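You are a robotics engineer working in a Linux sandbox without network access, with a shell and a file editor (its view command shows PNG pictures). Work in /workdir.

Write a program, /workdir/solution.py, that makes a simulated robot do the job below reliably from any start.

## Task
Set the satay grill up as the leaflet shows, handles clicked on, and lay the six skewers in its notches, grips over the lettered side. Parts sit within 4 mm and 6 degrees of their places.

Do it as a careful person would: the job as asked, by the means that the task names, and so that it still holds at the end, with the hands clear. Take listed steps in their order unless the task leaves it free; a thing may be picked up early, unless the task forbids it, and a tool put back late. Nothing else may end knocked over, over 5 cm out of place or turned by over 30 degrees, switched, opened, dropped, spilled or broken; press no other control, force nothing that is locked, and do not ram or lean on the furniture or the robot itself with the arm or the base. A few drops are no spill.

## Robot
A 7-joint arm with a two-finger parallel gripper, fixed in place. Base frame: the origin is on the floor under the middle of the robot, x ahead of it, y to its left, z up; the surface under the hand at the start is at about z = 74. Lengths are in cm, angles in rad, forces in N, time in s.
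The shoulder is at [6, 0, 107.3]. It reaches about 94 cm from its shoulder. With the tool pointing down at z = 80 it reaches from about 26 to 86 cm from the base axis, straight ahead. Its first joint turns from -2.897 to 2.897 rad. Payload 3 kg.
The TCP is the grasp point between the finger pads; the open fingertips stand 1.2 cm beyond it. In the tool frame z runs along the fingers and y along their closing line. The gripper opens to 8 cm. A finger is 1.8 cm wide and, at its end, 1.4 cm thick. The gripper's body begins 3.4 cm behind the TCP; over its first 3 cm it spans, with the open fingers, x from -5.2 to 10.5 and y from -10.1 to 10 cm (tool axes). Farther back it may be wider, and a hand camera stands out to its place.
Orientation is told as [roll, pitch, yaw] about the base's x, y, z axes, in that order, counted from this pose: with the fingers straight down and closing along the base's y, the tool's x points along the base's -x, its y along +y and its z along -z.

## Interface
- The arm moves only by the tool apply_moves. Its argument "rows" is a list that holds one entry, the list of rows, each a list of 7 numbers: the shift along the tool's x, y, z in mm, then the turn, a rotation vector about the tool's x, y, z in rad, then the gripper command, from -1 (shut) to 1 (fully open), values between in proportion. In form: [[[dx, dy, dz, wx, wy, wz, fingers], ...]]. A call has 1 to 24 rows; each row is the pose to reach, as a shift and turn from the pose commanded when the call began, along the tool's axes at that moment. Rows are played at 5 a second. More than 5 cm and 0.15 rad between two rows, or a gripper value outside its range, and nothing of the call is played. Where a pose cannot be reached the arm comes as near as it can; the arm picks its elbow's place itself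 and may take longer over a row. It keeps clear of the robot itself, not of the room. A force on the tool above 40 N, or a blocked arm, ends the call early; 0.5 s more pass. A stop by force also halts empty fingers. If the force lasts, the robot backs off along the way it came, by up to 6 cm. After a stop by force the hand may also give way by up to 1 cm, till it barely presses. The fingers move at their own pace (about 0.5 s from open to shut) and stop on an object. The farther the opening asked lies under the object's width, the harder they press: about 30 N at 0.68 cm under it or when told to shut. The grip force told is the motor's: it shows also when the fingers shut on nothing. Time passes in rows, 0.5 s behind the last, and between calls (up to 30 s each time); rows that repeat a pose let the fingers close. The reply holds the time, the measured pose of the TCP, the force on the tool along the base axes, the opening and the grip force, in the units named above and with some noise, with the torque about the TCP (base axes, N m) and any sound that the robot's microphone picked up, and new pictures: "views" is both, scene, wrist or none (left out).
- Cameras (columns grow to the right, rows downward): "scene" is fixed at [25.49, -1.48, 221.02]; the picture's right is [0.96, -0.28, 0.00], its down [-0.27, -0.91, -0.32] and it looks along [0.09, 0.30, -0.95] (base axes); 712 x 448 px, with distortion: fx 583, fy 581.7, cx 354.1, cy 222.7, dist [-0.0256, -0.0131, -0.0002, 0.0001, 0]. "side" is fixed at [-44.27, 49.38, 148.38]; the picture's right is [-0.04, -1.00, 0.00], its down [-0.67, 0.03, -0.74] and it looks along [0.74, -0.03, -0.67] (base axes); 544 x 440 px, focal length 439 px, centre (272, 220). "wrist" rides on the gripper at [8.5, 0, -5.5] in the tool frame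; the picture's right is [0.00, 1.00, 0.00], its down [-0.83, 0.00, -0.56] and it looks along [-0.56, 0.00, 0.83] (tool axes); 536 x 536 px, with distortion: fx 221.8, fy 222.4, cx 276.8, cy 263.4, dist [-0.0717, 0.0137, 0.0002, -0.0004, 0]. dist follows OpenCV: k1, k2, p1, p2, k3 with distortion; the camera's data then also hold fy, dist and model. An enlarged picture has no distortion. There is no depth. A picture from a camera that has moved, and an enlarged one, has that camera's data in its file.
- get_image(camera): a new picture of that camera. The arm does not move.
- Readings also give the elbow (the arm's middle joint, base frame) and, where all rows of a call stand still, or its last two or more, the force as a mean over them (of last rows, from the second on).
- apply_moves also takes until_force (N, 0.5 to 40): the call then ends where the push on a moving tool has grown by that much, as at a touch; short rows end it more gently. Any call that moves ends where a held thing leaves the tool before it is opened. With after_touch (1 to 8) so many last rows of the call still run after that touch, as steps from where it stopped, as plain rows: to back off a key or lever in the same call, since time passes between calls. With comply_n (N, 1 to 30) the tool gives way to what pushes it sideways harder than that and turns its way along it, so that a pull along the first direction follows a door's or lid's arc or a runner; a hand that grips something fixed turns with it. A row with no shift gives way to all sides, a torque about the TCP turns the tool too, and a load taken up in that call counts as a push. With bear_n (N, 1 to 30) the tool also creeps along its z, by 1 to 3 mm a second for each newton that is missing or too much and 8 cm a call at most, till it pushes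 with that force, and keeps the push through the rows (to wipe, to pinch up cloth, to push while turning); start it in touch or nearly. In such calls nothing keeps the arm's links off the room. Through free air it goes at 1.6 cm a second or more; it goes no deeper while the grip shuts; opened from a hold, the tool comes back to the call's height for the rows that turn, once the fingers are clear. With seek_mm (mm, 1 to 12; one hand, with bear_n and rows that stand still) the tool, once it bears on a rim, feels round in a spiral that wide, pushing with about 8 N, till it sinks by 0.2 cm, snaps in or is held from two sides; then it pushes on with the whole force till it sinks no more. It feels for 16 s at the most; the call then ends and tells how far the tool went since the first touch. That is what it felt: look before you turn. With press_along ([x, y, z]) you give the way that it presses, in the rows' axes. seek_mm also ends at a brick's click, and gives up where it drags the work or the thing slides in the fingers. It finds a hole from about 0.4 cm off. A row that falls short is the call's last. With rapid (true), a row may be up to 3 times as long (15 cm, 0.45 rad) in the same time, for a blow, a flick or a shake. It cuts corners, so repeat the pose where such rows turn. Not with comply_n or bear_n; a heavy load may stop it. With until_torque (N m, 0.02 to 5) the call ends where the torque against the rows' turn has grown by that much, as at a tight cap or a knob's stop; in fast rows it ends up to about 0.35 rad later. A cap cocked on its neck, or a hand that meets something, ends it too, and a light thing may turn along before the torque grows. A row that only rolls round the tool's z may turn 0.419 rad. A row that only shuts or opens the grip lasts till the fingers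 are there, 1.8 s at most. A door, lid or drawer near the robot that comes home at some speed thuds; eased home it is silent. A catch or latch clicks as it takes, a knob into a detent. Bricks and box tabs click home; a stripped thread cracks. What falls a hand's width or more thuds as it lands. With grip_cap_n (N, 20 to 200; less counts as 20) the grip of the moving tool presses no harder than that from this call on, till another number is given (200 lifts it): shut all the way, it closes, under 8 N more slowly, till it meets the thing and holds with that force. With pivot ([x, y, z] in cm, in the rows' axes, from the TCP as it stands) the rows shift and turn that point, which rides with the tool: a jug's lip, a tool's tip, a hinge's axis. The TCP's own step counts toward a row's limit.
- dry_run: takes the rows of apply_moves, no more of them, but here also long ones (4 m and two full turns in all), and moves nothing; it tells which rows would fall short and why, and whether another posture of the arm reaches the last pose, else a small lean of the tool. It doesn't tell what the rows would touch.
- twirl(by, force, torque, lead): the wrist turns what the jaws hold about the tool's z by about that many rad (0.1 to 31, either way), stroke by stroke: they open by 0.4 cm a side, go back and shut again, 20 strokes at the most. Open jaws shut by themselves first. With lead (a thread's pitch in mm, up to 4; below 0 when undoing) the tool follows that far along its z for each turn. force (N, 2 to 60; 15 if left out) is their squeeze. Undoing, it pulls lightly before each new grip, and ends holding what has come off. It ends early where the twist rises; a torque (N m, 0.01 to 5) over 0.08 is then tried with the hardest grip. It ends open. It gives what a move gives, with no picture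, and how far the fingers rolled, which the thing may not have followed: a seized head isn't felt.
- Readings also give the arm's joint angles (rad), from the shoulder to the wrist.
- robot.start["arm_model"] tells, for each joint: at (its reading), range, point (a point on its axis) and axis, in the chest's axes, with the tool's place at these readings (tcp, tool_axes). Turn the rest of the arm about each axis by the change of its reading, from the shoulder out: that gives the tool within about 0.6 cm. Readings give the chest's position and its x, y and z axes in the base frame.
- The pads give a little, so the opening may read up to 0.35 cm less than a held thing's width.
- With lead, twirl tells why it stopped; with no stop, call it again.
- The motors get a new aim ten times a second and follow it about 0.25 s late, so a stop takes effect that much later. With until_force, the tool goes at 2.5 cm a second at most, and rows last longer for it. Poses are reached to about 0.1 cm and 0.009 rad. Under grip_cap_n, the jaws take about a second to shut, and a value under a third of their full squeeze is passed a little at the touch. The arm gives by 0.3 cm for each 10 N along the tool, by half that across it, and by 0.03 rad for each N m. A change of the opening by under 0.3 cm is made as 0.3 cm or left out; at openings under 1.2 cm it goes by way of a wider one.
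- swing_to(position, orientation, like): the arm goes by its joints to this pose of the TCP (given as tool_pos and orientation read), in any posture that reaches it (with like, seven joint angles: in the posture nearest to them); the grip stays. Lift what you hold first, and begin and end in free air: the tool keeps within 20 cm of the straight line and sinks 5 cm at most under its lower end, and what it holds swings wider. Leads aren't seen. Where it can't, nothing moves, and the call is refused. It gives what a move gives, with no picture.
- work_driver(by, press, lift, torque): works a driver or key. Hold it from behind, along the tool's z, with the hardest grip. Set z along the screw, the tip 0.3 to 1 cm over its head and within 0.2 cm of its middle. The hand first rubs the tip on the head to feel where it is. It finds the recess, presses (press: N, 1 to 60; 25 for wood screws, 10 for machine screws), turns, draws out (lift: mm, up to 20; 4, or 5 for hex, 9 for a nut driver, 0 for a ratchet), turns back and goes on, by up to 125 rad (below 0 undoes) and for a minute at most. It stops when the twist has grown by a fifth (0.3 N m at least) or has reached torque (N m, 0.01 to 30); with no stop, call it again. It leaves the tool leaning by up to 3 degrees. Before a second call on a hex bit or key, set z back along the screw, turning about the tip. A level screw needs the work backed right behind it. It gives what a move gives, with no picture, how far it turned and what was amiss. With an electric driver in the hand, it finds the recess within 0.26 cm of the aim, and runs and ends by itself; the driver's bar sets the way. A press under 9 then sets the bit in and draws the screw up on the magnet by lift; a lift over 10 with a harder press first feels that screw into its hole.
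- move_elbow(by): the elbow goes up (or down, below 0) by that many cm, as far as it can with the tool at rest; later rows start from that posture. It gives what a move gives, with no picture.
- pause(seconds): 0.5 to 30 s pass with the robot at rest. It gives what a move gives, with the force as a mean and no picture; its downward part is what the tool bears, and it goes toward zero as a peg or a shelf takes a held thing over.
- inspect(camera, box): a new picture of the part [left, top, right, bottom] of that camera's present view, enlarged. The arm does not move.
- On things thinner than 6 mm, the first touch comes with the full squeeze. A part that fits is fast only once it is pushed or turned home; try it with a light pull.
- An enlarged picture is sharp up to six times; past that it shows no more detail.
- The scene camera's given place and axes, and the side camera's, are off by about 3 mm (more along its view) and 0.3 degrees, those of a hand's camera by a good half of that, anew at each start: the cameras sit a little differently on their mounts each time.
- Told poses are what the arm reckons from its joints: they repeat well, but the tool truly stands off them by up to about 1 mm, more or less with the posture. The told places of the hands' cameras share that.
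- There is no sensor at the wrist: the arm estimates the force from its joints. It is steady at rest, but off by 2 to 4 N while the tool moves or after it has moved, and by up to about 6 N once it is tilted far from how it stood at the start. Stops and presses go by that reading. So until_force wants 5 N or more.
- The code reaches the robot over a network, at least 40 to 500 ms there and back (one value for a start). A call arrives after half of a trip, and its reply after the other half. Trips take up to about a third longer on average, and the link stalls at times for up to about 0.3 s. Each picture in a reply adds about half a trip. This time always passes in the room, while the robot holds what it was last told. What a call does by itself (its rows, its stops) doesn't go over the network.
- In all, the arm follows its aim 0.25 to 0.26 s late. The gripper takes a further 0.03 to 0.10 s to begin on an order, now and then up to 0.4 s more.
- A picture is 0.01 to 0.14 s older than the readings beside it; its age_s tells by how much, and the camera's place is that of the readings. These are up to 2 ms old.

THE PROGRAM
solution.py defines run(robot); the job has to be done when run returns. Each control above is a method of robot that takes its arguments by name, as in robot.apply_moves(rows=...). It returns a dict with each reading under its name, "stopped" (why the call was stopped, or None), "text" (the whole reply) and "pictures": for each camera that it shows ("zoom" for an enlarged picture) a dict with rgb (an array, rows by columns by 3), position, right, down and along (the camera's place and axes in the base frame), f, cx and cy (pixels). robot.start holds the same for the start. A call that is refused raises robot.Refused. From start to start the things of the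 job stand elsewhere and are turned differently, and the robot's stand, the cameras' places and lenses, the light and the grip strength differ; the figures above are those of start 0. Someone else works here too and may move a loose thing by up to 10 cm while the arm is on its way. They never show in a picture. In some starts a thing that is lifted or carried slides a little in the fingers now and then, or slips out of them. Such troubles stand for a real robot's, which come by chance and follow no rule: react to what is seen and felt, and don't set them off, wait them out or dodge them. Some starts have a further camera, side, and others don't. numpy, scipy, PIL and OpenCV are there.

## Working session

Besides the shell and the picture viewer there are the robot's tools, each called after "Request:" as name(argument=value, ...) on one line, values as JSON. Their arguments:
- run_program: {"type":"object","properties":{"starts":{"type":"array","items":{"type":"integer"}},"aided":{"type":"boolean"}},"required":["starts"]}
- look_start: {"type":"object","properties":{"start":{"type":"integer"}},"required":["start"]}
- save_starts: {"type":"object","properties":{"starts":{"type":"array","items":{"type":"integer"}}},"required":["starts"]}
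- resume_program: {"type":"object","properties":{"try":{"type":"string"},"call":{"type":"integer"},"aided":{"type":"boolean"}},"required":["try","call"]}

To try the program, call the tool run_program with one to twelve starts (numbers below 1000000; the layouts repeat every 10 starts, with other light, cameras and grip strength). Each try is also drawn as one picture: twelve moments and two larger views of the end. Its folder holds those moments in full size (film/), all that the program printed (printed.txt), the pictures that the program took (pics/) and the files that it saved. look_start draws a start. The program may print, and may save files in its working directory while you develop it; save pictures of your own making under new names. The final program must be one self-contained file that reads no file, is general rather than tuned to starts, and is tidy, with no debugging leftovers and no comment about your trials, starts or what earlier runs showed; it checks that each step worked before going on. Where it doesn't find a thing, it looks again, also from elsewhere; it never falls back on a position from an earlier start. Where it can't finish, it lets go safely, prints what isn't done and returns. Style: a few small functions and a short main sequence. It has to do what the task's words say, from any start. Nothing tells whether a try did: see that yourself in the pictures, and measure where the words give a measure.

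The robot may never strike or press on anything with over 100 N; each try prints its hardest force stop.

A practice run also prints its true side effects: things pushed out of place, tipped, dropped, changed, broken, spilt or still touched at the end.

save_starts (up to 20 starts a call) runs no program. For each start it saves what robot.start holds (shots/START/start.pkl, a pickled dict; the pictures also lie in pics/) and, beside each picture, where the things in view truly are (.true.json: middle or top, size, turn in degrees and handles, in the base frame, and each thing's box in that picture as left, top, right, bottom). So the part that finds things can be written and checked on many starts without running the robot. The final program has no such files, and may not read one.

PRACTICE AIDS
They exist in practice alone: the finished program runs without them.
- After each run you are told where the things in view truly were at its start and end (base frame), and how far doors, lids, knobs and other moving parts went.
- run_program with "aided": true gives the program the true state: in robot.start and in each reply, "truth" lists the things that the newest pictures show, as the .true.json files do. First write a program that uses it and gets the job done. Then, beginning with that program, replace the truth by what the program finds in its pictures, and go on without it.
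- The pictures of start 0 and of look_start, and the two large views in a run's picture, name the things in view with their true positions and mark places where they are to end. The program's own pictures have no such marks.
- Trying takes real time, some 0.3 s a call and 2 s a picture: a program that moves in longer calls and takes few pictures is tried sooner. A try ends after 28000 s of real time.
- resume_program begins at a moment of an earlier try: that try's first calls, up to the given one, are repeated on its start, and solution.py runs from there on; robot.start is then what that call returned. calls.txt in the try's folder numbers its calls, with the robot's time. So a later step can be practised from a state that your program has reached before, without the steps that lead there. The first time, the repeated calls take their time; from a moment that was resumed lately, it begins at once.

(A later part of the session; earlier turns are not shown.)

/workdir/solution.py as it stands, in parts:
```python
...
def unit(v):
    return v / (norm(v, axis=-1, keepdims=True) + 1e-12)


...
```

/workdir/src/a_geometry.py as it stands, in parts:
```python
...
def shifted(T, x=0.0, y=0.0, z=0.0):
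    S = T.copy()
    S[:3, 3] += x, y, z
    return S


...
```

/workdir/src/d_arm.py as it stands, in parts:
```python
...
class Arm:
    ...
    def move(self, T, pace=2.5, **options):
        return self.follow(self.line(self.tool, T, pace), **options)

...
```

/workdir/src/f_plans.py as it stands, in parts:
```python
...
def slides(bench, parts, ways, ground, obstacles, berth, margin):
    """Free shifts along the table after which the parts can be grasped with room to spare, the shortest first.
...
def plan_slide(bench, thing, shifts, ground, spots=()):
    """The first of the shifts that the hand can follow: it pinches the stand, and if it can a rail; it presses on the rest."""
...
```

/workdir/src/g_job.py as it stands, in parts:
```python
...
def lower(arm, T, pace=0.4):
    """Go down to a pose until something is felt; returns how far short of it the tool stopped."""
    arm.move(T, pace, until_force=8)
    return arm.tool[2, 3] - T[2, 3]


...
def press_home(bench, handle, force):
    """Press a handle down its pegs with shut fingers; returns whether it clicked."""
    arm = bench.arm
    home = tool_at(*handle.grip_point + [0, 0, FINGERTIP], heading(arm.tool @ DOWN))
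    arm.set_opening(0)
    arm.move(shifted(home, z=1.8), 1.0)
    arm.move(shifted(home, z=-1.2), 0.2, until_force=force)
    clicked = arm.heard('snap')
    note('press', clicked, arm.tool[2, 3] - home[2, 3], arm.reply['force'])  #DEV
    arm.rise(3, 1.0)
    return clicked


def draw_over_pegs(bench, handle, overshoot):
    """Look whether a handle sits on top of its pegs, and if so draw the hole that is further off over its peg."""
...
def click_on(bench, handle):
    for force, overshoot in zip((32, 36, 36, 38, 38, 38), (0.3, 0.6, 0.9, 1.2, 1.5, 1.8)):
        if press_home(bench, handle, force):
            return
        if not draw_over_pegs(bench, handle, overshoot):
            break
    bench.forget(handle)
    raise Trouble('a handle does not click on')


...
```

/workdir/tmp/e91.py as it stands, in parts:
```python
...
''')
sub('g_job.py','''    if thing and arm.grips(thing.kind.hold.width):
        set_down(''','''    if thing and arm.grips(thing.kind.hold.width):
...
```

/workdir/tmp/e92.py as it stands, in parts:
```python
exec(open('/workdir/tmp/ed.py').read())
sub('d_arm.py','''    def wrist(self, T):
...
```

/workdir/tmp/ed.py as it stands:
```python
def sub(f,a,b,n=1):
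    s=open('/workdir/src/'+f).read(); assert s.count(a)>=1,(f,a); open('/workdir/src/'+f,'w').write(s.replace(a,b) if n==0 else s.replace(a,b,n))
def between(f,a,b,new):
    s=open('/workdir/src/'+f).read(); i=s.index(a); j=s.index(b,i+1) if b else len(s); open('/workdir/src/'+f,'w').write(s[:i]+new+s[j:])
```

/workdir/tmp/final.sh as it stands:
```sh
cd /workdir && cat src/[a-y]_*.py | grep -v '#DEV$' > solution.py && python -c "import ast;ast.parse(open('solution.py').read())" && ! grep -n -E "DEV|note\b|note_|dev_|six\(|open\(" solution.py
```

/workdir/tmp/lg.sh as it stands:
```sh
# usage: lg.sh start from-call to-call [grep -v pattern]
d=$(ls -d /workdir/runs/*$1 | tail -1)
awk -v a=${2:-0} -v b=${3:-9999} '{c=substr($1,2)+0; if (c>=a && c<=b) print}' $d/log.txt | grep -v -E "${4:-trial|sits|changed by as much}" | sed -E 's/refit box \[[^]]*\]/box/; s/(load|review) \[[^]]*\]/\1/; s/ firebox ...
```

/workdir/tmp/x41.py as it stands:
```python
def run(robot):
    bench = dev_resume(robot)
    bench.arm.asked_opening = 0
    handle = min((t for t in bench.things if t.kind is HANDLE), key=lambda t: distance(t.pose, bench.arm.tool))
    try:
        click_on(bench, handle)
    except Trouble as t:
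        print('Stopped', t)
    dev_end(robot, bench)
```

```bash
cd /workdir; cat src/b_parts.py
```

```text
# ---------------------------------------------------------------- the kit

# The firebox: origin on the table, x along it, the lettered side towards -y.
TABLE = 74.0
LENGTH, WIDTH, WALL, FLOOR, RIM = 14.5, 7.3, 0.4, 2.0, 10.0
TAB, PEG_TOP, PEG_X, PEG_Y = 6.45, 7.85, 16.26, 2.4
LEDGE, SLOT_FLOOR, SLOT_Y = 4.2, 8.2, 6.32
NOTCH_STEP, NOTCH_FLOOR = 4.5, 2.7
NOTCHES = NOTCH_STEP * (np.arange(6) - 2.5)
SIDES = (-1, 1)
STAND_SLOTS = [pose(0, 2.2 * side, 0.5) for side in SIDES]
BOARD_SIZE = (12.3, 15.3, 0.8)


def firebox_shape():
    solids = []
    for side in SIDES:
        for x, y in ((LENGTH, (side * (WIDTH - WALL), side * WIDTH)), ((side * (LENGTH - WALL), side * LENGTH), WIDTH)):
            solids += [block(x, y, (RIM - 0.02, RIM), 'teal'), block(x, y, (FLOOR, RIM - 0.02), 'lining', traced=False)]
        solids += [block(LENGTH, (side * (WIDTH - 0.02), side * WIDTH), (FLOOR, RIM), 'teal'),
                   block((side * (LENGTH - 0.02), side * LENGTH), WIDTH, (FLOOR, RIM), 'teal'),
                   block((side * LENGTH, side * 17.5), 3.5, (TAB - 0.3, TAB), 'steel', traced=False)]
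        solids += [block((side * 12.7, side * (LENGTH - WALL)), (end * 5.8, end * (WIDTH - WALL)), (7.7, RIM + 0.2),
                         'steel', traced=False) for end in SIDES]
    return Shape(solids + [block(LENGTH, WIDTH, (FLOOR, FLOOR + 1), 'lining', traced=False)], 0.8)


def grate_shape():
    bars = [block((x - 0.35, x + 0.35), 13.8, (0, 0.6), 'black', 0.05) for x in (-5.0, -1.67, 1.67, 5.0)]
    ribs = [block(5.4, (y - half, y + half), (0, 1.35), 'black', 0.1)
            for y, half in ((-11.9, 0.3), (-6.6, 0.3), (0, 0.55), (6.6, 0.3), (11.9, 0.3))]
    return Shape(bars + ribs + [block(2.0, 0.5, (1.0, 4.5), 'black', 0.2)], 0.7)


def rail_shape():
    solids = [block(13.95, 0.15, (0, NOTCH_FLOOR), 'steel')]
    for left, right in zip(np.r_[-14.67, NOTCHES], np.r_[NOTCHES, 14.67]):
        tooth = [(max(left + 0.4, -13.95), NOTCH_FLOOR), (left + 0.72, 3.6), (right - 0.72, 3.6),
                 (min(right - 0.4, 13.95), NOTCH_FLOOR)]
        solids += [prism(tooth, 1, 0.15, 'steel'), block((left + 0.72, right - 0.72), 0.15, (3.59, 3.6), 'steel')]
    return Shape(solids + [block((x - 0.4, x + 0.4), 0.15, (2.69, NOTCH_FLOOR), 'steel') for x in NOTCHES])


def fallen_rail_shape():
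    """The rail lying flat, its teeth towards +y."""
    return Shape([Solid(apply(pose(0, -1.8, 0.15, roll=-PI / 2), solid.corners), 'sheet') for solid in rail_shape().solids])


def skewer_shape(food_width, food_height):
    """Origin on the stick in the middle of the food, x towards the tip."""
    point = [(8.4, -0.28), (8.4, 0.28), (9.2, 0.1), (9.2, -0.1)]
    return Shape([block((-13.88, -9.25), 0.68, 0.58, 'brown', 0.25), block((-9.25, 8.4), 0.28, 0.1, 'bamboo'),
                  prism(point, 2, 0.1, 'bamboo'), block(5.15, food_width / 2, food_height / 2, 'food', traced=False)], 0.3)


@lru_cache(64)
def hand_shape(opening):
    """The hand in the tool's frame."""
    solids = [prism([(-2.0, -3.4), (2.0, -3.4), (2.7, -10.6), (-2.7, -10.6)], 1, 10.2, 'white'),
              block((-5.2, -2.0), 1.7, (-8.2, -4.5), 'white'),
              prism([(9.4, -4.6), (10.9, -6.6), (9.0, -8.0), (7.6, -6.0)], 1, 1.6, 'camera'),
              block(4.6, (-9.2, 9.2), (-14.5, -10.6), 'white')]
    for side in SIDES:
        inner, outer = side * opening / 2, side * (opening / 2 + 1.4)
        shank = [(inner + side * 0.8, -0.55), (outer, -0.55), (outer + side * 1.1, -2.3),
                 (outer + side * 1.1, -3.4), (inner + side * 0.8, -3.4)]
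        solids += [block(0.9, (inner, outer), (-0.55, 1.2), 'black'), prism(shank, 0, 1.05, 'white')]
    for solid in solids:
        solid.traced = False
    return Shape(solids)


def leaflet_shape():
    """The leaning sheet and the wall behind it; origin under the sheet's lower edge."""
    return Shape([prism([(0, 0), (14.9, 25.7), (16, 25.7), (16, 0)], 0, 21, 'paper'),
                  block(70, (16, 30), (0, 27), 'paper', traced=False)], 1.5)


def log_shape():
    return Shape([prism([(1.95 * np.cos(a), 1.7 + 1.95 * np.sin(a)) for a in np.arange(6) * PI / 3], 0, 4.25, 'charcoal')], 0.3)


def handle_shape():
    return Shape([block(4.13, 1.1, (0, 1.35), 'brown'), block(4.13, 1.1, (1.3, 2.4), 'brown', 0.25)], 0.25)


def stand_shape():
    return Shape([block(9, 4, (0, 0.5), 'wood'), *(block((side * 7, side * 9), 4, (0, 1.5), 'wood') for side in SIDES)])


@dataclass(frozen=True)
class Patch:
    """Seen from above at height z, the material fills the rectangles inside and is absent from those outside."""
    material: str
    z: float
    inside: tuple
    outside: tuple


def ring(x, y, width):
    """Four rectangles round one of half widths x and y."""
    return (*(((side * x, side * (x + width)), y) for side in SIDES),
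            *((x + width, (side * y, side * (y + width))) for side in SIDES))


def stripes(places, half_width, y):
    return tuple(((x - half_width, x + half_width), y) for x in places)


def leaflet_patches():
    """Three rows of drawings and the title."""
    rows = [Patch('ink', 1.73 * y, stripes((-13.6, 0, 13.6), 3, (y - 0.8, y + 0.8)),
                  stripes((-19.9, -6.8, 6.8, 19.9), 1, (y - 1, y + 1))) for y in (2.35, 6.5, 10.8)]
    return rows + [Patch('ink', 24.3, stripes([-11.5], 8.5, (13.7, 14.4)), stripes([9.5], 9.5, (13.7, 14.4)))]


def skewer_patches(food):
    return [Patch('brown', 1.6, stripes([-11.6], 2.2, 0.5), (((-14, -9.2), (1.1, 1.9)), ((-14, -9.2), (-1.9, -1.1)))),
            Patch('food', 1.8, ((5, 1.2),), ((8, (2.0, 2.6)), (8, (-2.6, -2.0)), *stripes((-6.4, 6.4), 0.6, 2))),
            Patch(food, 1.8, stripes((-3.75, 3.75), 1.25, 1.2), ())]


@dataclass(frozen=True)
class Hold:
    """How a part is pinched: its width and top there, the fingertips' height, and the choices of place and angle.

    The fingers open by `release` to let it go; `ledges` are further points by which it may be slid.
    They close to `shut`, with at most `force` newtons.
    """
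    width: float
    top: float
    tips: float
    along: tuple = (0.0,)
    pitches: tuple = (0.0,)
    yaws: tuple = (0.0, PI)
    release: float = 1.2
    ledges: tuple = ()
    shut: float = 0.0
    force: float = 200.0


@dataclass(eq=False)
class Kind:
    """A kind of thing; it looks the same again after a turn by `period`, and its origin rests `rest` above its support."""
    name: str
    count: int
    shape: Shape
    patches: list
    hold: Hold = None
    period: float = PI
    rest: float = 0.0


SKEWER_HOLD = Hold(1.4, 0.58, -0.55, (-11.0, -10.2, -12.6), (0.0, 15 * DEG, -15 * DEG, 30 * DEG),
                   ledges=((-7.2, 0, 0.1), (7.2, 0, 0.1)), shut=1.03, force=20.0)
FIREBOX = Kind('firebox', 1, firebox_shape(), [Patch('wood', RIM, ((13.8, 6.6),), ring(14.4, 7.2, 1.2))])
LEAFLET = Kind('leaflet', 1, leaflet_shape(), leaflet_patches(), period=2 * PI)
BOARD = Kind('board', 1, Shape([block(*BOARD_SIZE[:2], (0, BOARD_SIZE[2]), 'white')], 0.8),
             [Patch('white', 0.8, ring(10.8, 13.8, 1.2), ring(12.7, 15.7, 1.2))])
STAND = Kind('rail stand', 1, stand_shape(), [Patch('wood', 0.8, ((8.7, 3.7),), ring(9.7, 4.7, 1.5))],
             Hold(2.0, 1.5, 0.7, (8.0, -8.0), yaws=(PI / 2, -PI / 2)))
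HANDLE = Kind('handle', 2, handle_shape(), [Patch('brown', 1.3, ((4.0, 1.0),), ring(4.8, 1.9, 1.0))],
              Hold(2.2, 2.4, 1.2, (0.0, -2.0, 2.0), release=0.3, ledges=((-3.5, 0, 2.4), (3.5, 0, 2.4))))
GRATE = Kind('grate', 1, grate_shape(),
             [Patch('black', 0.5, stripes((-5.0, -1.67, 1.67, 5.0), 0.35, 13.5),
                    stripes((-6.7, -3.33, 0, 3.33, 6.7), 0.5, 13.5))],
             Hold(1.0, 4.5, 2.8, pitches=(0.0, 15 * DEG)))
LOG = Kind('log', 4, log_shape(), [Patch('black', 1.8, ((4.0, 1.6),), ring(4.9, 2.5, 0.8))],
           Hold(3.9, 3.4, 1.2, (0.0, -3.3, 3.3), release=0.3, ledges=((-1.67, 0, 3.4), (1.67, 0, 3.4))))
TOOTH_X = (-4.5, 4.5, -9, 9, -13, 13)
RAIL = Kind('rail', 2, rail_shape(), [], Hold(0.3, 3.6, 2.3, ledges=tuple((x, 0, 3.6) for x in TOOTH_X)))
FALLEN_RAIL = Kind('fallen rail', 0, fallen_rail_shape(), [],
                   Hold(3.6, 0.3, -0.05, release=0.35, ledges=tuple(itertools.product(TOOTH_X, (0, -1.3, 1.3), [0.3]))), 2 * PI)
RAILS = (RAIL, FALLEN_RAIL)
TEETH = {RAIL: [(-12, 0, 3.15), (12, 0, 3.15)], FALLEN_RAIL: [(-12, 1.35, 0.15), (12, 1.35, 0.15)]}
SHRIMP = Kind('shrimp skewer', 4, skewer_shape(3.3, 1.4), skewer_patches('orange'), SKEWER_HOLD, 2 * PI, 0.7)
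VEGETABLE = Kind('vegetable skewer', 2, skewer_shape(2.9, 1.7), skewer_patches('green'), SKEWER_HOLD, 2 * PI, 0.8)


@dataclass(eq=False)
class Seat:
    """A place in the firebox; its part goes in by the poses in `way` and is let go `drop` above it.

    The part counts as seated when the share `proof` of its outline is seen no more than `play` off.
    """
    kind: Kind
    place: np.ndarray
    drop: float = 0.05
    play: float = 0.26
    proof: float = 0.4
    way: tuple = ()

    @property
    def goals(self):
        return [self.place @ pose(yaw=yaw) for yaw in np.arange(0, 2 * PI, self.kind.period)]


def skewer_seats(*notches):
    return [Seat(VEGETABLE if i % 3 == 1 else SHRIMP, pose(NOTCHES[i], 0, SLOT_FLOOR + NOTCH_FLOOR + 0.15, PI / 2), play=0.2)
            for i in notches]


HANDLE_SEATS = [Seat(HANDLE, pose(side * PEG_X, 0, TAB, PI / 2), RIM + 0.12 - TAB - HANDLE.hold.tips) for side in SIDES]
GRATE_SEATS = [Seat(GRATE, pose(0, 0, LEDGE, PI / 2))]
LOG_SEATS = [Seat(LOG, pose(side * x, 0, LEDGE + 0.6, PI / 2), drop)
             for x, drop in ((9.33, 0.05), (3.85, 1.1)) for side in SIDES]
END_FIRST = (*(pose(x, 0, z, pitch=3.5 * DEG) for x, z in ((-0.45, 3.4), (-0.45, 1.85), (0.25, 1.85))), pose(0.15, 0, 1.2))
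RAIL_SEATS = [Seat(RAIL, pose(0, side * SLOT_Y, SLOT_FLOOR), play=0.6, proof=0.5, way=END_FIRST) for side in SIDES]
SKEWER_SEATS = skewer_seats(1, 0, 2, 4, 3, 5)
SEATS = HANDLE_SEATS + GRATE_SEATS + LOG_SEATS + RAIL_SEATS + SKEWER_SEATS

# A fallen rail is tipped over the edge of the rail stand's blocks, with one fingertip on the table and one on the stand's plate.
STAND_SIDES = [pose(yaw=yaw) @ pose(x, -4) for x in (0, -5, 5) for yaw in (0, PI)]
STRADDLE = pose(0, -0.25, 0.43, roll=5 * DEG)
```

```bash
cd /workdir; W=220 sh tmp/lg.sh 097_start367 55 82 "xxx"| head -40; ls runs/100_start367/pics | head -20; grep -l "ON PEGS" runs/*/log.txt | wc -l; grep -c "ON PEGS" $(grep -l "ON PEGS" runs/*/log.txt)
```

```text
[57] trial [2.3 64.46 74.02 173.12 0.04 0.06] s=1.00 n=166
[57] locate [2.3 64.46 74.02 173.12 0.04 0.06] s=1.00 n=166 err=[0. 0. 0. 0.1] handle
[59] trial [2.31 64.45 74.03 172.97 -0.02 0.06] s=1.00 n=102
[59] locate [2.31 64.45 74.03 172.97 -0.02 0.06] s=1.00 n=102 err=[0. 0. 0. 0.] handle
[65] pinch handle -0.010 2.130 35.800
[69] trial [54.44 40.19 86.29 53.98 0.08 0.] s=0.98 n=74
[69] load s=0.98 n=74 err=[0. 0. 0. 0.] handle moved [-0.05 -0.03 0. 0.18 -0.03 0.]
[69] box s=0.99 n=83 err=[0.1 -0.1 0. -0.2]
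[71] trial [54.37 40.2 84.82 53.65 -0.4 0.25] s=0.95 n=75
[71] load s=0.95 n=75 err=[0. -0.1 0. -0.3] handle moved [0.12 0.13 0.02 0.07 0.04 -0.03]
[71] box s=1.00 n=62 err=[0. -0.1 0. -0.2]
[74] trial [54.31 40.16 82.96 54.03 0.26 0.41] s=0.97 n=74
[74] load s=0.97 n=74 err=[0. 0. 0.1 0.] tilt=1 handle moved [-0.13 -0.11 0. 0.09 -0.03 0.04]
[74] box s=0.91 n=37 err=[0.1 -0.1 0. -0.2]
[74] lowered 0.032
[74] sits [-0.1 0.01 0.03] [0.41 0.26 0.22]
[82] reply stopped in row 10: the force on the tool passed its limit at 40 N (the readings are from after the stop) at [54.77 40.17 85.47 -126.49 0.06 -179.37] off [-0.18 -0.36 -2.6 0.01 -0. 0.] F [1.8, 1.1, -0.2]
[82] press False 1.405 [1.8, 1.1, -0.2]
111_wrist.json
111_wrist.png
114_wrist.json
114_wrist.png
116_wrist.json
116_wrist.png
135_wrist.json
135_wrist.png
137_wrist.json
137_wrist.png
139_wrist.json
139_wrist.png
157_wrist.json
157_wrist.png
160_wrist.json
160_wrist.png
162_wrist.json
162_wrist.png
177_wrist.json
177_wrist.png
15
runs/048_start20/log.txt:5
runs/048_start21/log.txt:1
runs/048_start22/log.txt:1
runs/048_start24/log.txt:2
runs/048_start25/log.txt:1
runs/049_start20/log.txt:5
runs/049_start21/log.txt:3
runs/049_start22/log.txt:1
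runs/049_start23/log.txt:3
runs/049_start24/log.txt:2
runs/049_start25/log.txt:2
runs/049_start26/log.txt:5
runs/049_start27/log.txt:2
runs/097_start367/log.txt:6
runs/100_start367/log.txt:6
```

```bash
cd /workdir; W=200 sh tmp/lg.sh 097_start367 164 260 | grep -v "box s=" | head -40; for s in 048_start20 049_start20 049_start26 049_start21 049_start23; do echo $s; grep -E "ON PEGS|press |TROUBLE" runs/$s/log.txt | cut -c1-170 | head -14; done
```

```text
[164] ON PEGS [54.05 40.61 81.85 53.68 -0.33 -2.86] s=0.89 n=185 err=[0. -0.1 0. -0.3] tilt=3 handle off [0.11 0.48 1.38 -0.13 -0.33 -2.86]
[175] press False 1.375 [0.3, -0.7, 7.1]
[183] ON PEGS [54.06 40.67 81.85 53.73 -0.11 -2.61] s=0.90 n=185 err=[-0.1 -0.1 0. -0.3] tilt=3 handle off [0.16 0.5 1.38 -0.08 -0.11 -2.61]
[191] TROUBLE a handle does not click on
[198] finds handle [(np.float64(0.56), 0.04, 108), (np.float64(0.56), 0.0, 240), (np.float64(0.54), 0.02, 236), (np.float64(0.54), 0.23, 147), (np.float64(0.51), 0.01, 195), (np.float64(0.48), 0.2, 22
[198] RUMMAGED [54.04 40.57 81.84 53.8 -0.34 -2.61] s=0.90 n=185 err=[-0.1 -0.1 0. -0.2] tilt=4 handle
[198] resting [54.04 40.57 74.01 53.8 0. 0.] s=0.00 n=104 err=[-0.1 -0.1 -7.8 -0.2] tilt=4 handle
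[198] PLAN handle [54.04 40.57 81.84 53.8 -0.34 -2.61] grip [0. 0. 3.6 0. 0. 0.] 0.000 [2.02 -4.57]
[200] locate [54.02 40.58 81.84 54. -0.35 -2.64] s=0.99 n=89 err=[-0.1 -0.1 0. 0.] tilt=4 handle
[202] locate [54.06 40.59 81.85 53.82 -0.41 -2.71] s=0.99 n=91 err=[0. -0.1 0. -0.2] tilt=4 handle
[207] PLAN handle [56.06 36.02 81.85 53.82 -0.41 -2.71] grip [0. 0. 2.4 0. 0. 0.] 3.800 None
[210] locate [55.12 38.74 74.01 25.81 -0.01 0.02] s=0.97 n=88 err=[0. -0.1 0. -0.2] handle
[210] PLAN handle [55.12 38.74 74.01 25.81 -0.01 0.02] grip [3.48 0.04 3.9 -60. 35. 0.] 0.000 [3.24 2.34]
[213] locate [55.17 38.72 74.01 25.35 -0.01 0.] s=0.87 n=30 err=[0. -0.1 0. -0.7] handle
[215] locate [55.24 38.69 74.01 25.88 -0.01 0.] s=0.93 n=27 err=[0.1 -0.2 0. -0.1] handle
[220] PLAN handle [58.44 40.99 74.01 25.88 -0.01 0.] grip [3.5 0. 3.6 165. 0. 0.] 0.000 [4.5 2.18]
[224] locate [57.45 40.9 74.01 24.21 0.02 0.1] s=0.99 n=133 err=[0. 0. 0. -0.8] handle
[224] PLAN handle [57.45 40.9 74.01 24.21 0.02 0.1] grip [3.36 0.54 3.79 -75. 15. 0.] 0.000 [3.31 2.25]
[227] locate [57.63 40.83 74.01 24.61 0.02 0.11] s=0.76 n=59 err=[0.1 -0.1 0. -0.4] handle
[229] locate [57.64 40.74 74.01 25.61 0.03 0.13] s=0.84 n=49 err=[0.1 -0.2 0. 0.6] handle
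[234] PLAN handle [60.88 42.99 74.01 25.61 0.03 0.13] grip [2. 0. 2.4 180. 0. 0.] 3.800 None
[237] locate [60.02 42.65 74.02 31.24 0.04 0.14] s=1.00 n=134 err=[0. 0. 0. 0.2] handle
[237] TROUBLE no handle could be brought within grasp
[237] PLAN handle [60.02 42.65 74.02 31.24 0.04 0.14] grip [2. 0. 3.6 165. 0. 0.] 0.000 [3.01 2.64]
[240] locate [60. 42.65 74.02 31.19 0.07 0.17] s=1.00 n=133 err=[0. 0. 0. 0.2] handle
[242] locate [60. 42.65 74.03 31.35 0.13 0.16] s=0.98 n=106 err=[0. 0. 0. 0.3] handle
[247] PLAN handle [62.96 45.35 74.03 31.35 0.13 0.16] grip [0. 0. 2.4 180. 0. 0.] 3.800 None
[250] locate [63.09 45.37 74.04 31.6 0.16 0.15] s=0.99 n=166 err=[0. 0. 0. -0.4] handle
[252] locate [63.08 45.35 74.05 31.9 0.21 0.09] s=1.00 n=134 err=[0. 0. 0. -0.1] handle
[258] pinch handle 0.032 2.130 35.800
048_start20
[54 103s] press True 0.061 [-2.1, -6.6, 26.2]
[81 136s] press False 1.186 [0.2, -2.0, 4.5]
[84 139s] ON PEGS [50.83 28.21 82.01 47.03 0. 0.] s=0.55 n=133 err=[-1.3 -0.3 0.6 -1.] tilt=12 handle off [-1.02 -0.56 1.4 3.24 0. 0.]
[92 151s] press False 1.147 [0.3, 0.4, 3.0]
[95 154s] ON PEGS [50.84 28.23 82.01 46.92 0.01 0.] s=0.59 n=133 err=[-1.4 -0.2 0.6 -1.1] tilt=13 handle off [-1.02 -0.55 1.4 3.13 0.01 0.]
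[104 167s] press False 1.144 [0.3, 0.7, 4.4]
[107 169s] ON PEGS [51.65 29.19 82.02 47.08 0. 0.01] s=0.59 n=133 err=[0. -0.2 0.6 -0.9] tilt=12 handle off [0.25 -0.42 1.4 3.29 0. 0.01]
[115 181s] press False 1.132 [0.1, -1.0, 4.7]
[118 184s] ON PEGS [51.57 29.34 82.02 48.09 0. 0.01] s=0.80 n=133 err=[0. -0.1 0.6 0.1] tilt=10 handle off [0.26 -0.25 1.4 4.29 0. 0.01]
[128 198s] press False 1.056 [0.3, -0.6, 3.8]
[131 201s] ON PEGS [51.51 29.4 82.02 47.87 0. 0.02] s=0.77 n=133 err=[-0.1 -0.1 0.6 -1.1] tilt=9 handle off [0.27 -0.19 1.4 4.04 0. 0.02]
049_start20
[61 106s] press False 1.346 [1.0, -0.9, 3.9]
[69 119s] ON PEGS [28.73 52.99 82.06 42.15 -0.36 2.58] s=0.95 n=293 err=[0.1 0.1 0.3 0.2] handle off [0.37 0.05 1.51 -1.75 -0.36 2.58]
[82 139s] press False 1.356 [0.8, -0.9, 2.7]
[90 152s] ON PEGS [28.65 52.87 82.06 42.1 -0.57 3.16] s=0.92 n=293 err=[0.1 0. 0.3 0.1] handle off [0.24 0.02 1.5 -1.79 -0.57 3.16]
[103 173s] press False 1.336 [0.4, -1.5, 5.9]
[111 186s] ON PEGS [28.59 52.92 82.07 42.61 -0.24 3.13] s=0.95 n=295 err=[0.1 0. 0.3 -0.4] handle off [0.23 0.1 1.51 -1.28 -0.24 3.13]
[122 205s] press False 1.346 [1.2, -0.6, 4.6]
[130 218s] ON PEGS [28.56 52.87 82.07 43.4 -0.42 3.13] s=0.91 n=296 err=[0. 0. 0.3 -0.6] handle off [0.17 0.09 1.51 -0.49 -0.42 3.13]
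[141 237s] press True 0.066 [-3.4, -8.2, 28.4]
[174 275s] press False -1.236 [1.7, 0.3, 0.7]
[182 289s] ON PEGS [51.54 28. 82.62 40.88 3.93 7.1] s=0.03 n=310 err=[0.7 0.2 8.6 -2.1] tilt=180 handle off [-0.67 -1.21 2. -2.74 3.93 7.1]
[182 289s] TROUBLE a handle does not click on
[189 306s] TROUBLE no handle can be reached
[189 306s] TROUBLE no handle can be reached
049_start26
[61 103s] press False 1.338 [-0.9, -0.1, 3.6]
[69 116s] ON PEGS [29.13 51.23 81.94 47.18 -0.18 3.4] s=0.91 n=267 err=[-0.1 0.1 0.1 0.2] handle off [-0.36 -0.03 1.49 -0.31 -0.18 3.4]
[82 137s] press False 1.238 [0.7, 0.7, 0.4]
[90 151s] ON PEGS [29.31 51.54 80.76 48.15 0.13 2.92] s=0.95 n=261 err=[0. 0.1 0.2 0.2] handle off [-0.01 0.06 0.32 0.65 0.13 2.92]
[103 172s] press True 0.068 [-3.3, -6.7, 27.2]
[134 206s] press False 1.327 [-0.7, -1.8, 5.0]
[142 221s] ON PEGS [53.81 29.94 81.93 48.82 0.46 1.16] s=0.87 n=261 err=[0. 0.1 0.1 -0.2] handle off [0.48 -0.01 1.46 1.42 0.46 1.16]
[154 240s] press False 1.337 [0.1, 0.6, 3.9]
[162 254s] ON PEGS [53.8 29.87 81.91 48.59 0.31 0.01] s=0.88 n=261 err=[0. 0. 0.1 -0.4] handle off [0.41 -0.04 1.44 1.19 0.31 0.01]
[174 273s] press False 1.327 [-0.6, 1.4, 3.2]
[182 287s] ON PEGS [54.01 28.29 82.04 42.68 0.52 6.66] s=0.06 n=335 err=[-1.8 0.5 8.1 -1.3] tilt=90 handle off [-0.61 -1.27 1.58 -4.72 0.52 6.66]
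[182 287s] TROUBLE a handle does not click on
[189 305s] TROUBLE no handle can be reached
[189 305s] TROUBLE no handle can be reached
049_start21
[54 113s] press False 1.347 [2.0, -0.3, 5.9]
[62 129s] ON PEGS [44.77 45.55 81.96 41.05 0.13 2.38] s=0.94 n=241 err=[0. 0.1 0.2 0.] handle off [0.31 0.02 1.46 -1.54 0.13 2.38]
[74 150s] press False 1.357 [1.4, -1.2, 2.9]
[82 166s] ON PEGS [44.77 45.49 81.94 40.81 0.14 3.01] s=0.97 n=237 err=[0. 0. 0.1 -0.2] handle off [0.27 -0.02 1.44 -1.78 0.14 3.01]
[95 190s] press True 0.047 [-7.0, -9.4, 27.1]
[124 230s] press False 1.334 [1.8, -1.3, 4.3]
[132 247s] ON PEGS [66.93 21.42 81.93 43.96 0.05 -1.68] s=0.96 n=331 err=[0. 0. 0.1 0.] handle off [0.33 -0.15 1.44 1.33 0.05 -1.68]
[141 266s] press True 0.044 [-11.1, -2.8, 28.2]
049_start23
[56 105s] press False 1.350 [-0.7, 1.2, 7.1]
[64 118s] ON PEGS [52. 31.06 82. -0.09 -0.56 1.54] s=0.99 n=332 err=[0. 0.1 0.2 -0.1] handle off [-0.42 0.1 1.52 1.76 -0.56 1.54]
[77 141s] press False 1.350 [-1.3, 0.1, 5.6]
[85 153s] ON PEGS [52.17 31.12 81.95 -0.44 -0.28 1.65] s=0.97 n=335 err=[0. 0.1 0.2 -0.4] handle off [-0.26 0.17 1.47 1.41 -0.28 1.65]
[98 175s] press False -1.130 [0.4, 0.6, 3.1]
[106 188s] ON PEGS [53.32 31.8 81.47 -0.82 0.96 -0.54] s=0.03 n=311 err=[-1.2 0.6 7.5 -23.8] tilt=180 handle off [0.87 0.88 0.99 1.03 0.96 -0.54]
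[106 188s] TROUBLE a handle does not click on
[113 204s] TROUBLE no handle can be reached
[113 204s] TROUBLE no handle can be reached
[113 204s] TROUBLE no handle can be reached
[113 204s] TROUBLE no handle can be reached
[113 204s] TROUBLE no handle can be reached
[113 204s] TROUBLE no handle can be reached
[113 204s] TROUBLE no handle can be reached
```

```bash
cd /workdir; cat > tmp/e93.py <<'EOF'
exec(open('/workdir/tmp/ed.py').read())
sub('g_job.py','''    """Press a handle down its pegs with shut fingers; returns whether it clicked."""
''','''    """Press a handle down its pegs with shut fingers, unless it is felt to sit on top of them; returns whether it clicked."""
''')
sub('g_job.py','''    arm.move(shifted(home, z=-1.2), 0.2, until_force=force)
''','''    if lower(arm, shifted(home, z=0.6), 0.3) < 0.3:
        arm.move(shifted(home, z=-1.2), 0.2, until_force=force)
''')
sub('g_job.py','''    for force, overshoot in zip((32, 36, 36, 38, 38, 38), (0.3, 0.6, 0.9, 1.2, 1.5, 1.8)):
        if press_home(bench, handle, force):
            return
        if not draw_over_pegs(bench, handle, overshoot):
            break
''','''    if press_home(bench, handle, 32):
        return
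    for force, overshoot in ((36, 0.3), (36, 0.8), (38, 1.3), (38, 1.8), (38, 1.8), (38, 2.2)):
        if not draw_over_pegs(bench, handle, overshoot):
            break
        if press_home(bench, handle, force):
            return
''')
EOF
python tmp/e93.py; python tmp/mkresume.py 097_start367 86 tmp/x41.py
```

```text
(no output)
```

Request:
resume_program(try="097_start367", call=83, aided=true)

```text
start 367: the program ran to its end; ended at 327 s after 102 calls; force stops 0; side effects: none; picture: runs/101_start367/film.png
truly, at the start (base frame, cm): grill firebox middle [41.3, 49.9, 79.1], turned -36.0 degrees; fire grate middle [19.9, 65.1, 76.2], turned 44.0 degrees; charcoal log middle [-0.3, 80.8, 75.7], turned 137.0 degrees; charcoal log middle [16.7, 78.6, 75.7], turned 50.0 degrees; charcoal log middle [45.9, 65.3, 75.7], turned -144.0 degrees; charcoal log middle [30.0, 83.1, 75.7], turned 132.0 degrees; notched rail middle [28.7, 35.7, 76.3], turned -45.0 degrees; notched rail middle [31.8, 38.8, 76.3], turned -45.0 degrees; shrimp skewer middle [46.1, 13.1, 74.7], turned 46.0 degrees; vegetable skewer middle [68.1, 29.4, 75.6], turned 51.0 degrees; shrimp skewer middle [58.3, 13.1, 75.5], turned -129.0 degrees; shrimp skewer middle [61.7, 21.4, 75.5], turned 51.0 degrees; vegetable skewer middle [74.7, 31.7, 75.6], turned -138.0 degrees; shrimp skewer middle [64.9, 25.4, 75.5], turned 51.0 degrees; grill handle middle [2.3, 64.5, 75.2], turned 83.0 degrees; grill handle middle [10.4, 48.2, 75.2], turned -137.0 degrees
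truly, at the end (base frame, cm): grill firebox middle [41.3, 49.9, 79.1], turned -36.0 degrees; fire grate middle [19.9, 65.1, 76.2], turned 44.0 degrees; charcoal log middle [-0.3, 80.8, 75.7], turned 137.0 degrees; charcoal log middle [16.7, 78.6, 75.7], turned 50.0 degrees; charcoal log middle [45.9, 65.3, 75.7], turned -144.0 degrees; charcoal log middle [30.0, 83.1, 75.7], turned 132.0 degrees; notched rail middle [28.7, 35.7, 76.3], turned -45.0 degrees; notched rail middle [31.8, 38.8, 76.3], turned -45.0 degrees; shrimp skewer middle [46.1, 13.1, 74.7], turned 46.0 degrees; vegetable skewer middle [68.1, 29.4, 75.6], turned 51.0 degrees; shrimp skewer middle [58.3, 13.1, 75.5], turned -129.0 degrees; shrimp skewer middle [61.7, 21.4, 75.5], turned 51.0 degrees; vegetable skewer middle [74.7, 31.7, 75.6], turned -138.0 degrees; shrimp skewer middle [64.9, 25.4, 75.5], turned 51.0 degrees; grill handle middle [54.4, 40.2, 81.7], turned -37.0 degrees; grill handle middle [28.2, 59.5, 81.7], turned 144.0 degrees
```

```bash
cd /workdir; cat runs/101_start367/log.txt | grep -v "changed by as" | cut -c1-200
```

```text
[3 154s] press False 1.415 [-1.3, 0.6, 0.2]
[11 170s] ON PEGS [54.13 40.6 81.84 53.63 -0.08 -5.1] s=0.92 n=186 err=[0. -0.2 0. -0.4] tilt=5 handle off [0.15 0.41 1.38 -0.18 -0.08 -5.1]
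[23 188s] press False 1.405 [-0.3, -0.8, 1.1]
[31 204s] ON PEGS [54.13 40.68 81.85 53.71 0.11 -4.55] s=0.90 n=184 err=[0. -0.2 0. -0.3] tilt=4 handle off [0.21 0.46 1.38 -0.09 0.11 -4.55]
[42 222s] press False 1.415 [0.3, 0.3, 0.6]
[50 237s] ON PEGS [54.15 40.58 81.87 53.43 -0.46 -6.2] s=0.90 n=187 err=[0. -0.2 0.1 -0.6] tilt=5 handle off [0.14 0.38 1.41 -0.37 -0.46 -6.2]
[62 257s] press False 1.485 [-1.4, -0.4, 1.6]
[70 272s] ON PEGS [54.38 40.31 81.84 53.67 0.23 -14.9] s=0.95 n=196 err=[-0.1 -0.4 0.1 -0.3] tilt=14 handle off [0.06 0.04 1.38 -0.13 0.23 -14.9]
[79 289s] press False 1.365 [1.2, -0.3, 1.3]
[87 304s] ON PEGS [54.06 39.94 81.91 53.56 0.17 -1.33] s=0.93 n=272 err=[0. -0.1 0.1 0.6] handle off [-0.43 0.08 1.45 -0.24 0.17 -1.33]
[98 325s] reply snap at [54.43 40.29 84.14 -125.91 0.29 -180.] off [-0.07 -0.01 -1.27 -0. -0.01 -0.] F [-6.2, -3.3, 27.5] q [1.35 0.72 -0.71 1.87 0.65 0.79 -0.65]
[98 325s] press True 0.075 [-6.2, -3.3, 27.5]
[99 326s] reply at [54.41 40.25 85.86 -125.8 0.29 -180.] off [0.05 -0.01 1.28 -0. 0. -0.] F [-1.1, 0.7, -0.9] q [1.36 0.68 -0.72 1.88 0.61 0.81 -0.64]
[99 326s] END worst 43.80 grat0 [-26.2 -0.3 -4.2] a80 t0; log-9 [4. 15.2 -4.8] a72 t0; log9 [-14.6 15.2 -4.8] a72 t0; log-4 [-1.4 15.2 -4.8] a72 t0; log4 [-9.2 15.2 -4.8] a72 t0
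```

```bash
cd /workdir; cat src/f_plans.py; sh tmp/final.sh; echo rc $?; awk 'length>125{print FILENAME": "FNR": "length}' solution.py; wc -l solution.py; head -40 solution.py; python -m pyflakes solution.py 2>&1 | head
```

```text
# ---------------------------------------------------------------- planning

@dataclass
class Plan:
    """Where the tool meets a thing, in the thing's frame; then it is to be put at `goal`, or slid by `shift` and `turn`."""
    thing: Thing
    grip: np.ndarray
    opening: float
    goal: np.ndarray = None
    shift: np.ndarray = None
    turn: float = 0.0

    @property
    def tool(self):
        return self.thing.pose @ self.grip


def grips(kind, ledges=()):
    """The tool's poses for pinching a part at its usual places or at these ledges, in the part's frame, the best first."""
    hold = kind.hold
    return [tool_at(x, 0, hold.tips + FINGERTIP * np.cos(pitch) + 0.9 * abs(np.sin(pitch)), yaw, pitch)
            for pitch in hold.pitches for x in [*hold.along, *(x for x, _, _ in ledges)] for yaw in hold.yaws]


def any_way(kind):
    """The grips of a part, each paired with no goal."""
    return [(grip, None) for grip in grips(kind)]


def presses(hold, spots=()):
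    """The tool's poses for pressing on a part at these points or at any, in the part's frame, the best first."""
    spots = spots or [*((x, 0, hold.top) for x in hold.along), *hold.ledges]
    return [tips_at(*spot, yaw, pitch * DEG)
            for pitch in (0, 15, -15, 25, 35, 45) for spot in spots for yaw in np.arange(24) * PI / 12]


def ways_in(bench, holder, seats):
    """The pairs of grip and goal (in the holder's frame) with which the hand can fill one of the seats."""
    ways = []
    for seat in seats:
        kind, opening = seat.kind, seat.kind.hold.width + seat.kind.hold.release
        ground = bench.ground(*(thing for thing in bench.things if thing.kind is kind))
        ways += [(grip, goal) for grip in grips(kind) for goal in seat.goals
                 if bench.is_free(shifted(holder.pose @ goal @ grip, z=seat.drop), opening, ground, 0)]
    if not ways:
        raise Trouble('the place for the next part is out of reach')
    return ways


def swings(bench, tool, grip, goal):
    """Whether it takes more than a quarter turn from a pose of the tool to this way into the firebox."""
    return bench.arm.turn(tool, bench.box.pose @ goal @ grip) > PI / 2


def plan_grasp(bench, thing, ways, ground, shift=(0, 0), rooms=(1.6, 0.8, 0.35)):
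    """The best grasp of a thing as it would lie after a shift, away from where the hand has bumped; None if there is none."""
    for room, (grip, goal) in itertools.product(rooms, ways):
        T, opening = shifted(thing.pose @ grip, *shift), thing.kind.hold.width + room
        if all(distance(T, bump) > 1.8 for bump in bench.bumps) and bench.is_free(T, opening, ground, 0.2 * (room > 0.5)):
            return Plan(thing, grip, opening, goal)
    return None


def slides(bench, parts, ways, ground, obstacles, berth, margin):
    """Free shifts along the table after which the parts can be grasped with room to spare, the shortest first.

    Their middle keeps `margin` from the table's edge, and so does that of a stand which they touch and may drag along.
    """
    skin = np.vstack([apply(thing.pose, thing.kind.shape.skin) for thing in {*parts, parts[0].holder or parts[0]}])
    middles = [skin.mean(axis=0)[:2]] + [stand.pose[:2, 3] for stand in bench.loose(STAND) if stand is not parts[0].holder
                                         and Ground(bench.centre, [stand]).height(skin, 0.6).max() > bench.centre[2] + 0.1]
    limits = [(middle, max(bench.overhang(middle) + 0.5, -margin)) for middle in middles]
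    skin = skin[obstacles.height(skin, 0.2) < skin[:, 2] + 1]
    step = max(obstacles.overlap(skin, 0.2) + 0.1, 0.4)
    found = []
    for bearing in heading(parts[0].pose) + np.arange(36) * PI / 18:
        graspable = 0
        for length in range(1, 35):
            shift = length * np.array([np.cos(bearing), np.sin(bearing)])
            overhangs = any(bench.overhang(middle + shift) > limit for middle, limit in limits)
            if overhangs or obstacles.overlap(skin + [*shift, 0], berth) > step:
                break
            graspable = graspable + 1 if all(plan_grasp(bench, part, ways, ground, shift, [1.6]) for part in parts) else 0
            if graspable == 3:
                found.append(shift)
                break
    if parts[0].kind is LOG:  # drawn sideways, a log tends to stay behind
        return sorted(found, key=lambda shift: norm(shift) + 8 * (abs(unit(shift) @ parts[0].pose[:2, 0]) < 0.45))
    return sorted(found, key=norm)


def plan_slide(bench, thing, shifts, ground, spots=()):
    """The first of the shifts that the hand can follow: it pinches the stand, and if it can a rail; it presses on the rest."""
    kind, hold = thing.kind, thing.kind.hold
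    for opening, holds in ((hold.width + 1.6, grips(kind, hold.ledges) if kind in (STAND, RAIL) else []),
                           (0.0, [] if kind is STAND else presses(hold, spots))):
        holds = [grip for grip in holds if bench.is_free(thing.pose @ grip, opening, ground)]
        for shift, grip in itertools.product(shifts, holds):
            shares = np.linspace(1, 0, int(norm(shift)) + 2)
            if all(bench.is_free(shifted(thing.pose @ grip, *share * shift), opening, ground) for share in shares):
                return Plan(thing, grip, opening, shift=shift)
    return None


def plan_clearing(bench, parts, ways):
    """A slide that brings one of the parts within grasp.

    If need be it pushes small things aside, brushes along the rest, goes nearer to the edge, or goes only a part of the way.
    """
    pushable = [thing for thing in bench.things if thing.kind.hold and thing.kind is not STAND and not thing.holder]
    liberties = ([], 0.2, 2, 35), (pushable, 0.2, 2, 35), (pushable, -0.4, 2, 35), (pushable, -0.4, 0, 35), (pushable, -0.4, 0, 4)
    for (pushed, berth, margin, longest), part in itertools.product(liberties, parts):
        if berth < 0 and bench.over_box(part.pose):
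            continue
        mover = part.holder or part
        cargo = [other for other in parts if (other.holder or other) is mover]
        ground, obstacles = bench.ground(mover, *cargo), bench.ground(mover, *cargo, *pushed, ceiling=5.5)
        shifts = [unit(shift) * min(norm(shift), longest) for shift in slides(bench, cargo, ways, ground, obstacles, berth, margin)]
        if plan := plan_slide(bench, mover, shifts, ground):
            return plan
    return None


def plan_fetch(bench, kind, ways):
    """A grasp of a part in one of these ways; else a slide that brings one within grasp, or a fallen rail out of the way."""
    outwards = -1 if kind is RAIL else 1  # the rail behind goes first, so as not to be carried over the other
    parts = sorted(bench.loose(kind), key=lambda part: (not part.was_lost, outwards * bench.arm.polar(pose(*part.grip_point))[1]))
    parts = [part for part in parts if bench.over_box(part.pose)] or parts
    for part in parts:
        if kind is RAIL:  # it is long, and should not swing out over the table's edge
            ways = sorted(ways, key=lambda way: swings(bench, part.pose @ way[0], *way))
        if plan := plan_grasp(bench, part, ways, bench.ground(part)):
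            return plan
    fallen = bench.loose(FALLEN_RAIL) if parts and kind is RAIL else []
    if plan := plan_clearing(bench, parts, ways) or plan_clearing(bench, fallen, any_way(FALLEN_RAIL)):
        return plan
    bench.bumps.clear()
    for part in parts:
        if part.was_lost and not part.holder:
            bench.forget(part)
    raise Trouble(f'no {kind.name} can be reached' if parts else f'no {kind.name} was found')


def way_out(bench, part):
    """The lengthwise shift that frees a part which lies partly under the firebox; zero for any other."""
    skin, cover = apply(part.pose, part.kind.shape.skin), Ground(bench.centre, [bench.box])
    if skin[:, 2].min() < bench.centre[2] + FLOOR and cover.overlap(skin, 0.7) > 3:
        for shift in np.outer(sorted(range(-16, 17), key=abs), level(part.pose)[:3, 0]):
            if cover.overlap(skin + shift, 1.5) < 3:
                return shift[:2]
    return np.zeros(2)


def clear_spot(bench):
    """The nearest pose on the table for the held part that is within easy reach and has room all round, else the one it had."""
    arm, ground, grip = bench.arm, bench.ground(), bench.grip
    bearings = arm.polar(bench.box.pose)[0] + np.arange(-1.3, 1.3, 0.04)
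    tools = [arm.from_polar(bearing, radius, bench.centre[2] + grip[2, 3], twist)
             for bearing in bearings for radius in range(36, 72, 2) for twist in (0, PI / 2)]
    tools = sorted((T for T in tools if bench.overhang(T[:2, 3]) < -5), key=lambda T: distance(T, arm.tool))
    tools = [T for T in tools if ground.overlap(apply(T @ inv(grip), bench.held.kind.shape.skin), 1.0) < 0.4]
    for room, T in itertools.product((8, 6, 5), tools):
        if ground.height(T[:3, 3], room) < bench.centre[2] + 0.1 and all(
                bench.is_free(T @ offset, 6, ground) for offset in (pose(0, -room), pose(0, room), pose(yaw=PI))):
            return T @ inv(grip)
    return bench.taken_from[0]
rc 0
solution.py: 259: 128
solution.py: 352: 128
solution.py: 391: 129
solution.py: 462: 128
solution.py: 564: 129
solution.py: 898: 127
solution.py: 906: 129
solution.py: 994: 128
solution.py: 1032: 129
solution.py: 1046: 126
solution.py: 1090: 127
solution.py: 1203: 129
solution.py: 1294: 126
solution.py: 1331: 127
solution.py: 1349: 130
solution.py: 1356: 132
solution.py: 1365: 130
solution.py: 1393: 128
solution.py: 1530: 126
solution.py: 1622: 127
solution.py: 1718: 130
1806 solution.py
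"""Sets up the satay grill: handles, grate, charcoal, rails and skewers, in the leaflet's order.

Lengths are in cm, angles in rad, poses are 4 x 4 matrices in the base frame.
"""
import itertools
from contextlib import suppress
from dataclasses import dataclass, field, replace
from functools import lru_cache

import cv2
import numpy as np
from numpy.linalg import inv, norm
from scipy import ndimage
from scipy.spatial import ConvexHull
from scipy.spatial.transform import Rotation

PI = np.pi
DEG = PI / 180


class Trouble(Exception):
    """A step did not go as planned."""


# ---------------------------------------------------------------- poses

def pose(x=0.0, y=0.0, z=0.0, yaw=0.0, pitch=0.0, roll=0.0):
    T = np.eye(4)
    T[:3, :3] = Rotation.from_euler('xyz', [roll, pitch, yaw]).as_matrix()
    T[:3, 3] = x, y, z
    return T


def step_pose(step):
    """The pose made of a shift and a rotation vector."""
    T = np.eye(4)
    T[:3, :3] = Rotation.from_rotvec(step[3:]).as_matrix()
    T[:3, 3] = step[:3]
    return T
python3.13: No module named pyflakes
```

```bash
cd /workdir; cat > tmp/e94.py <<'EOF'
exec(open('/workdir/tmp/ed.py').read())
sub('f_plans.py','''        shifts = [unit(shift) * min(norm(shift), longest) for shift in slides(bench, cargo, ways, ground, obstacles, berth, margin)]
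        if plan := plan_slide(bench, mover, shifts, ground):
''','''        shifts = slides(bench, cargo, ways, ground, obstacles, berth, margin)
        if plan := plan_slide(bench, mover, [unit(shift) * min(norm(shift), longest) for shift in shifts], ground):
''')
sub('f_plans.py','''    liberties = ([], 0.2, 2, 35), (pushable, 0.2, 2, 35), (pushable, -0.4, 2, 35), (pushable, -0.4, 0, 35), (pushable, -0.4, 0, 4)
''','''    liberties = [([], 0.2, 2, 35), (pushable, 0.2, 2, 35), (pushable, -0.4, 2, 35),
                 (pushable, -0.4, 0, 35), (pushable, -0.4, 0, 4)]
''')
EOF
python tmp/e94.py; sh tmp/final.sh; echo rc $?; python - <<'EOF'
import ast,re,collections,builtins
src=open('/workdir/solution.py').read(); t=ast.parse(src)
used=collections.Counter(n.id for n in ast.walk(t) if isinstance(n,ast.Name) and isinstance(n.ctx,ast.Load))
used.update(n.attr for n in ast.walk(t) if isinstance(n,ast.Attribute))
defs=[n.name for n in ast.walk(t) if isinstance(n,(ast.FunctionDef,ast.ClassDef))]+[n.id for n in ast.walk(t) if isinstance(n,ast.Name) and isinstance(n.ctx,ast.Store)]
print('unused',sorted({d for d in defs if not used[d] and not d.startswith('_')}))
names=set(defs)|{a.arg for n in ast.walk(t) if isinstance(n,ast.arguments) for a in n.args+n.kwonlyargs+[x for x in (n.vararg,n.kwarg) if x]}|set(dir(builtins))|{a.asname or a.name for n in ast.walk(t) if isinstance(n,(ast.Import,ast.ImportFrom)) for a in n.names}|{n.name for n in ast.walk(t) if isinstance(n,ast.ExceptHandler)}
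print('undefined',sorted({n.id for n in ast.walk(t) if isinstance(n,ast.Name) and n.id not in names}))
print([ (n.name,n.end_lineno-n.lineno) for n in ast.walk(t) if isinstance(n,ast.FunctionDef) and n.end_lineno-n.lineno>24])
EOF
grep -n -i -E "truth|aided|start [0-9]|trial|run [0-9]" solution.py; cp solution.py old/final_v4.py; rm -rf old/src_v14; cp -r src old/src_v14
```

```text
rc 0
unused ['run']
undefined []
[('edge_candidates', 26), ('fit', 28), ('slides', 25)]
653:def fit_sparingly(shape, guess, views, trials, others):
656:    for slack, reach in trials:
1170:        trials = [(PROPPED if thing.kind.rest else FLAT, reach)] + [(ASKEW, 2.0)] * bool(len(views) > 1 and thing.kind.hold)
1171:        return fit_sparingly(thing.kind.shape, thing.pose if guess is None else guess, views, trials, self.neighbours(thing))
```

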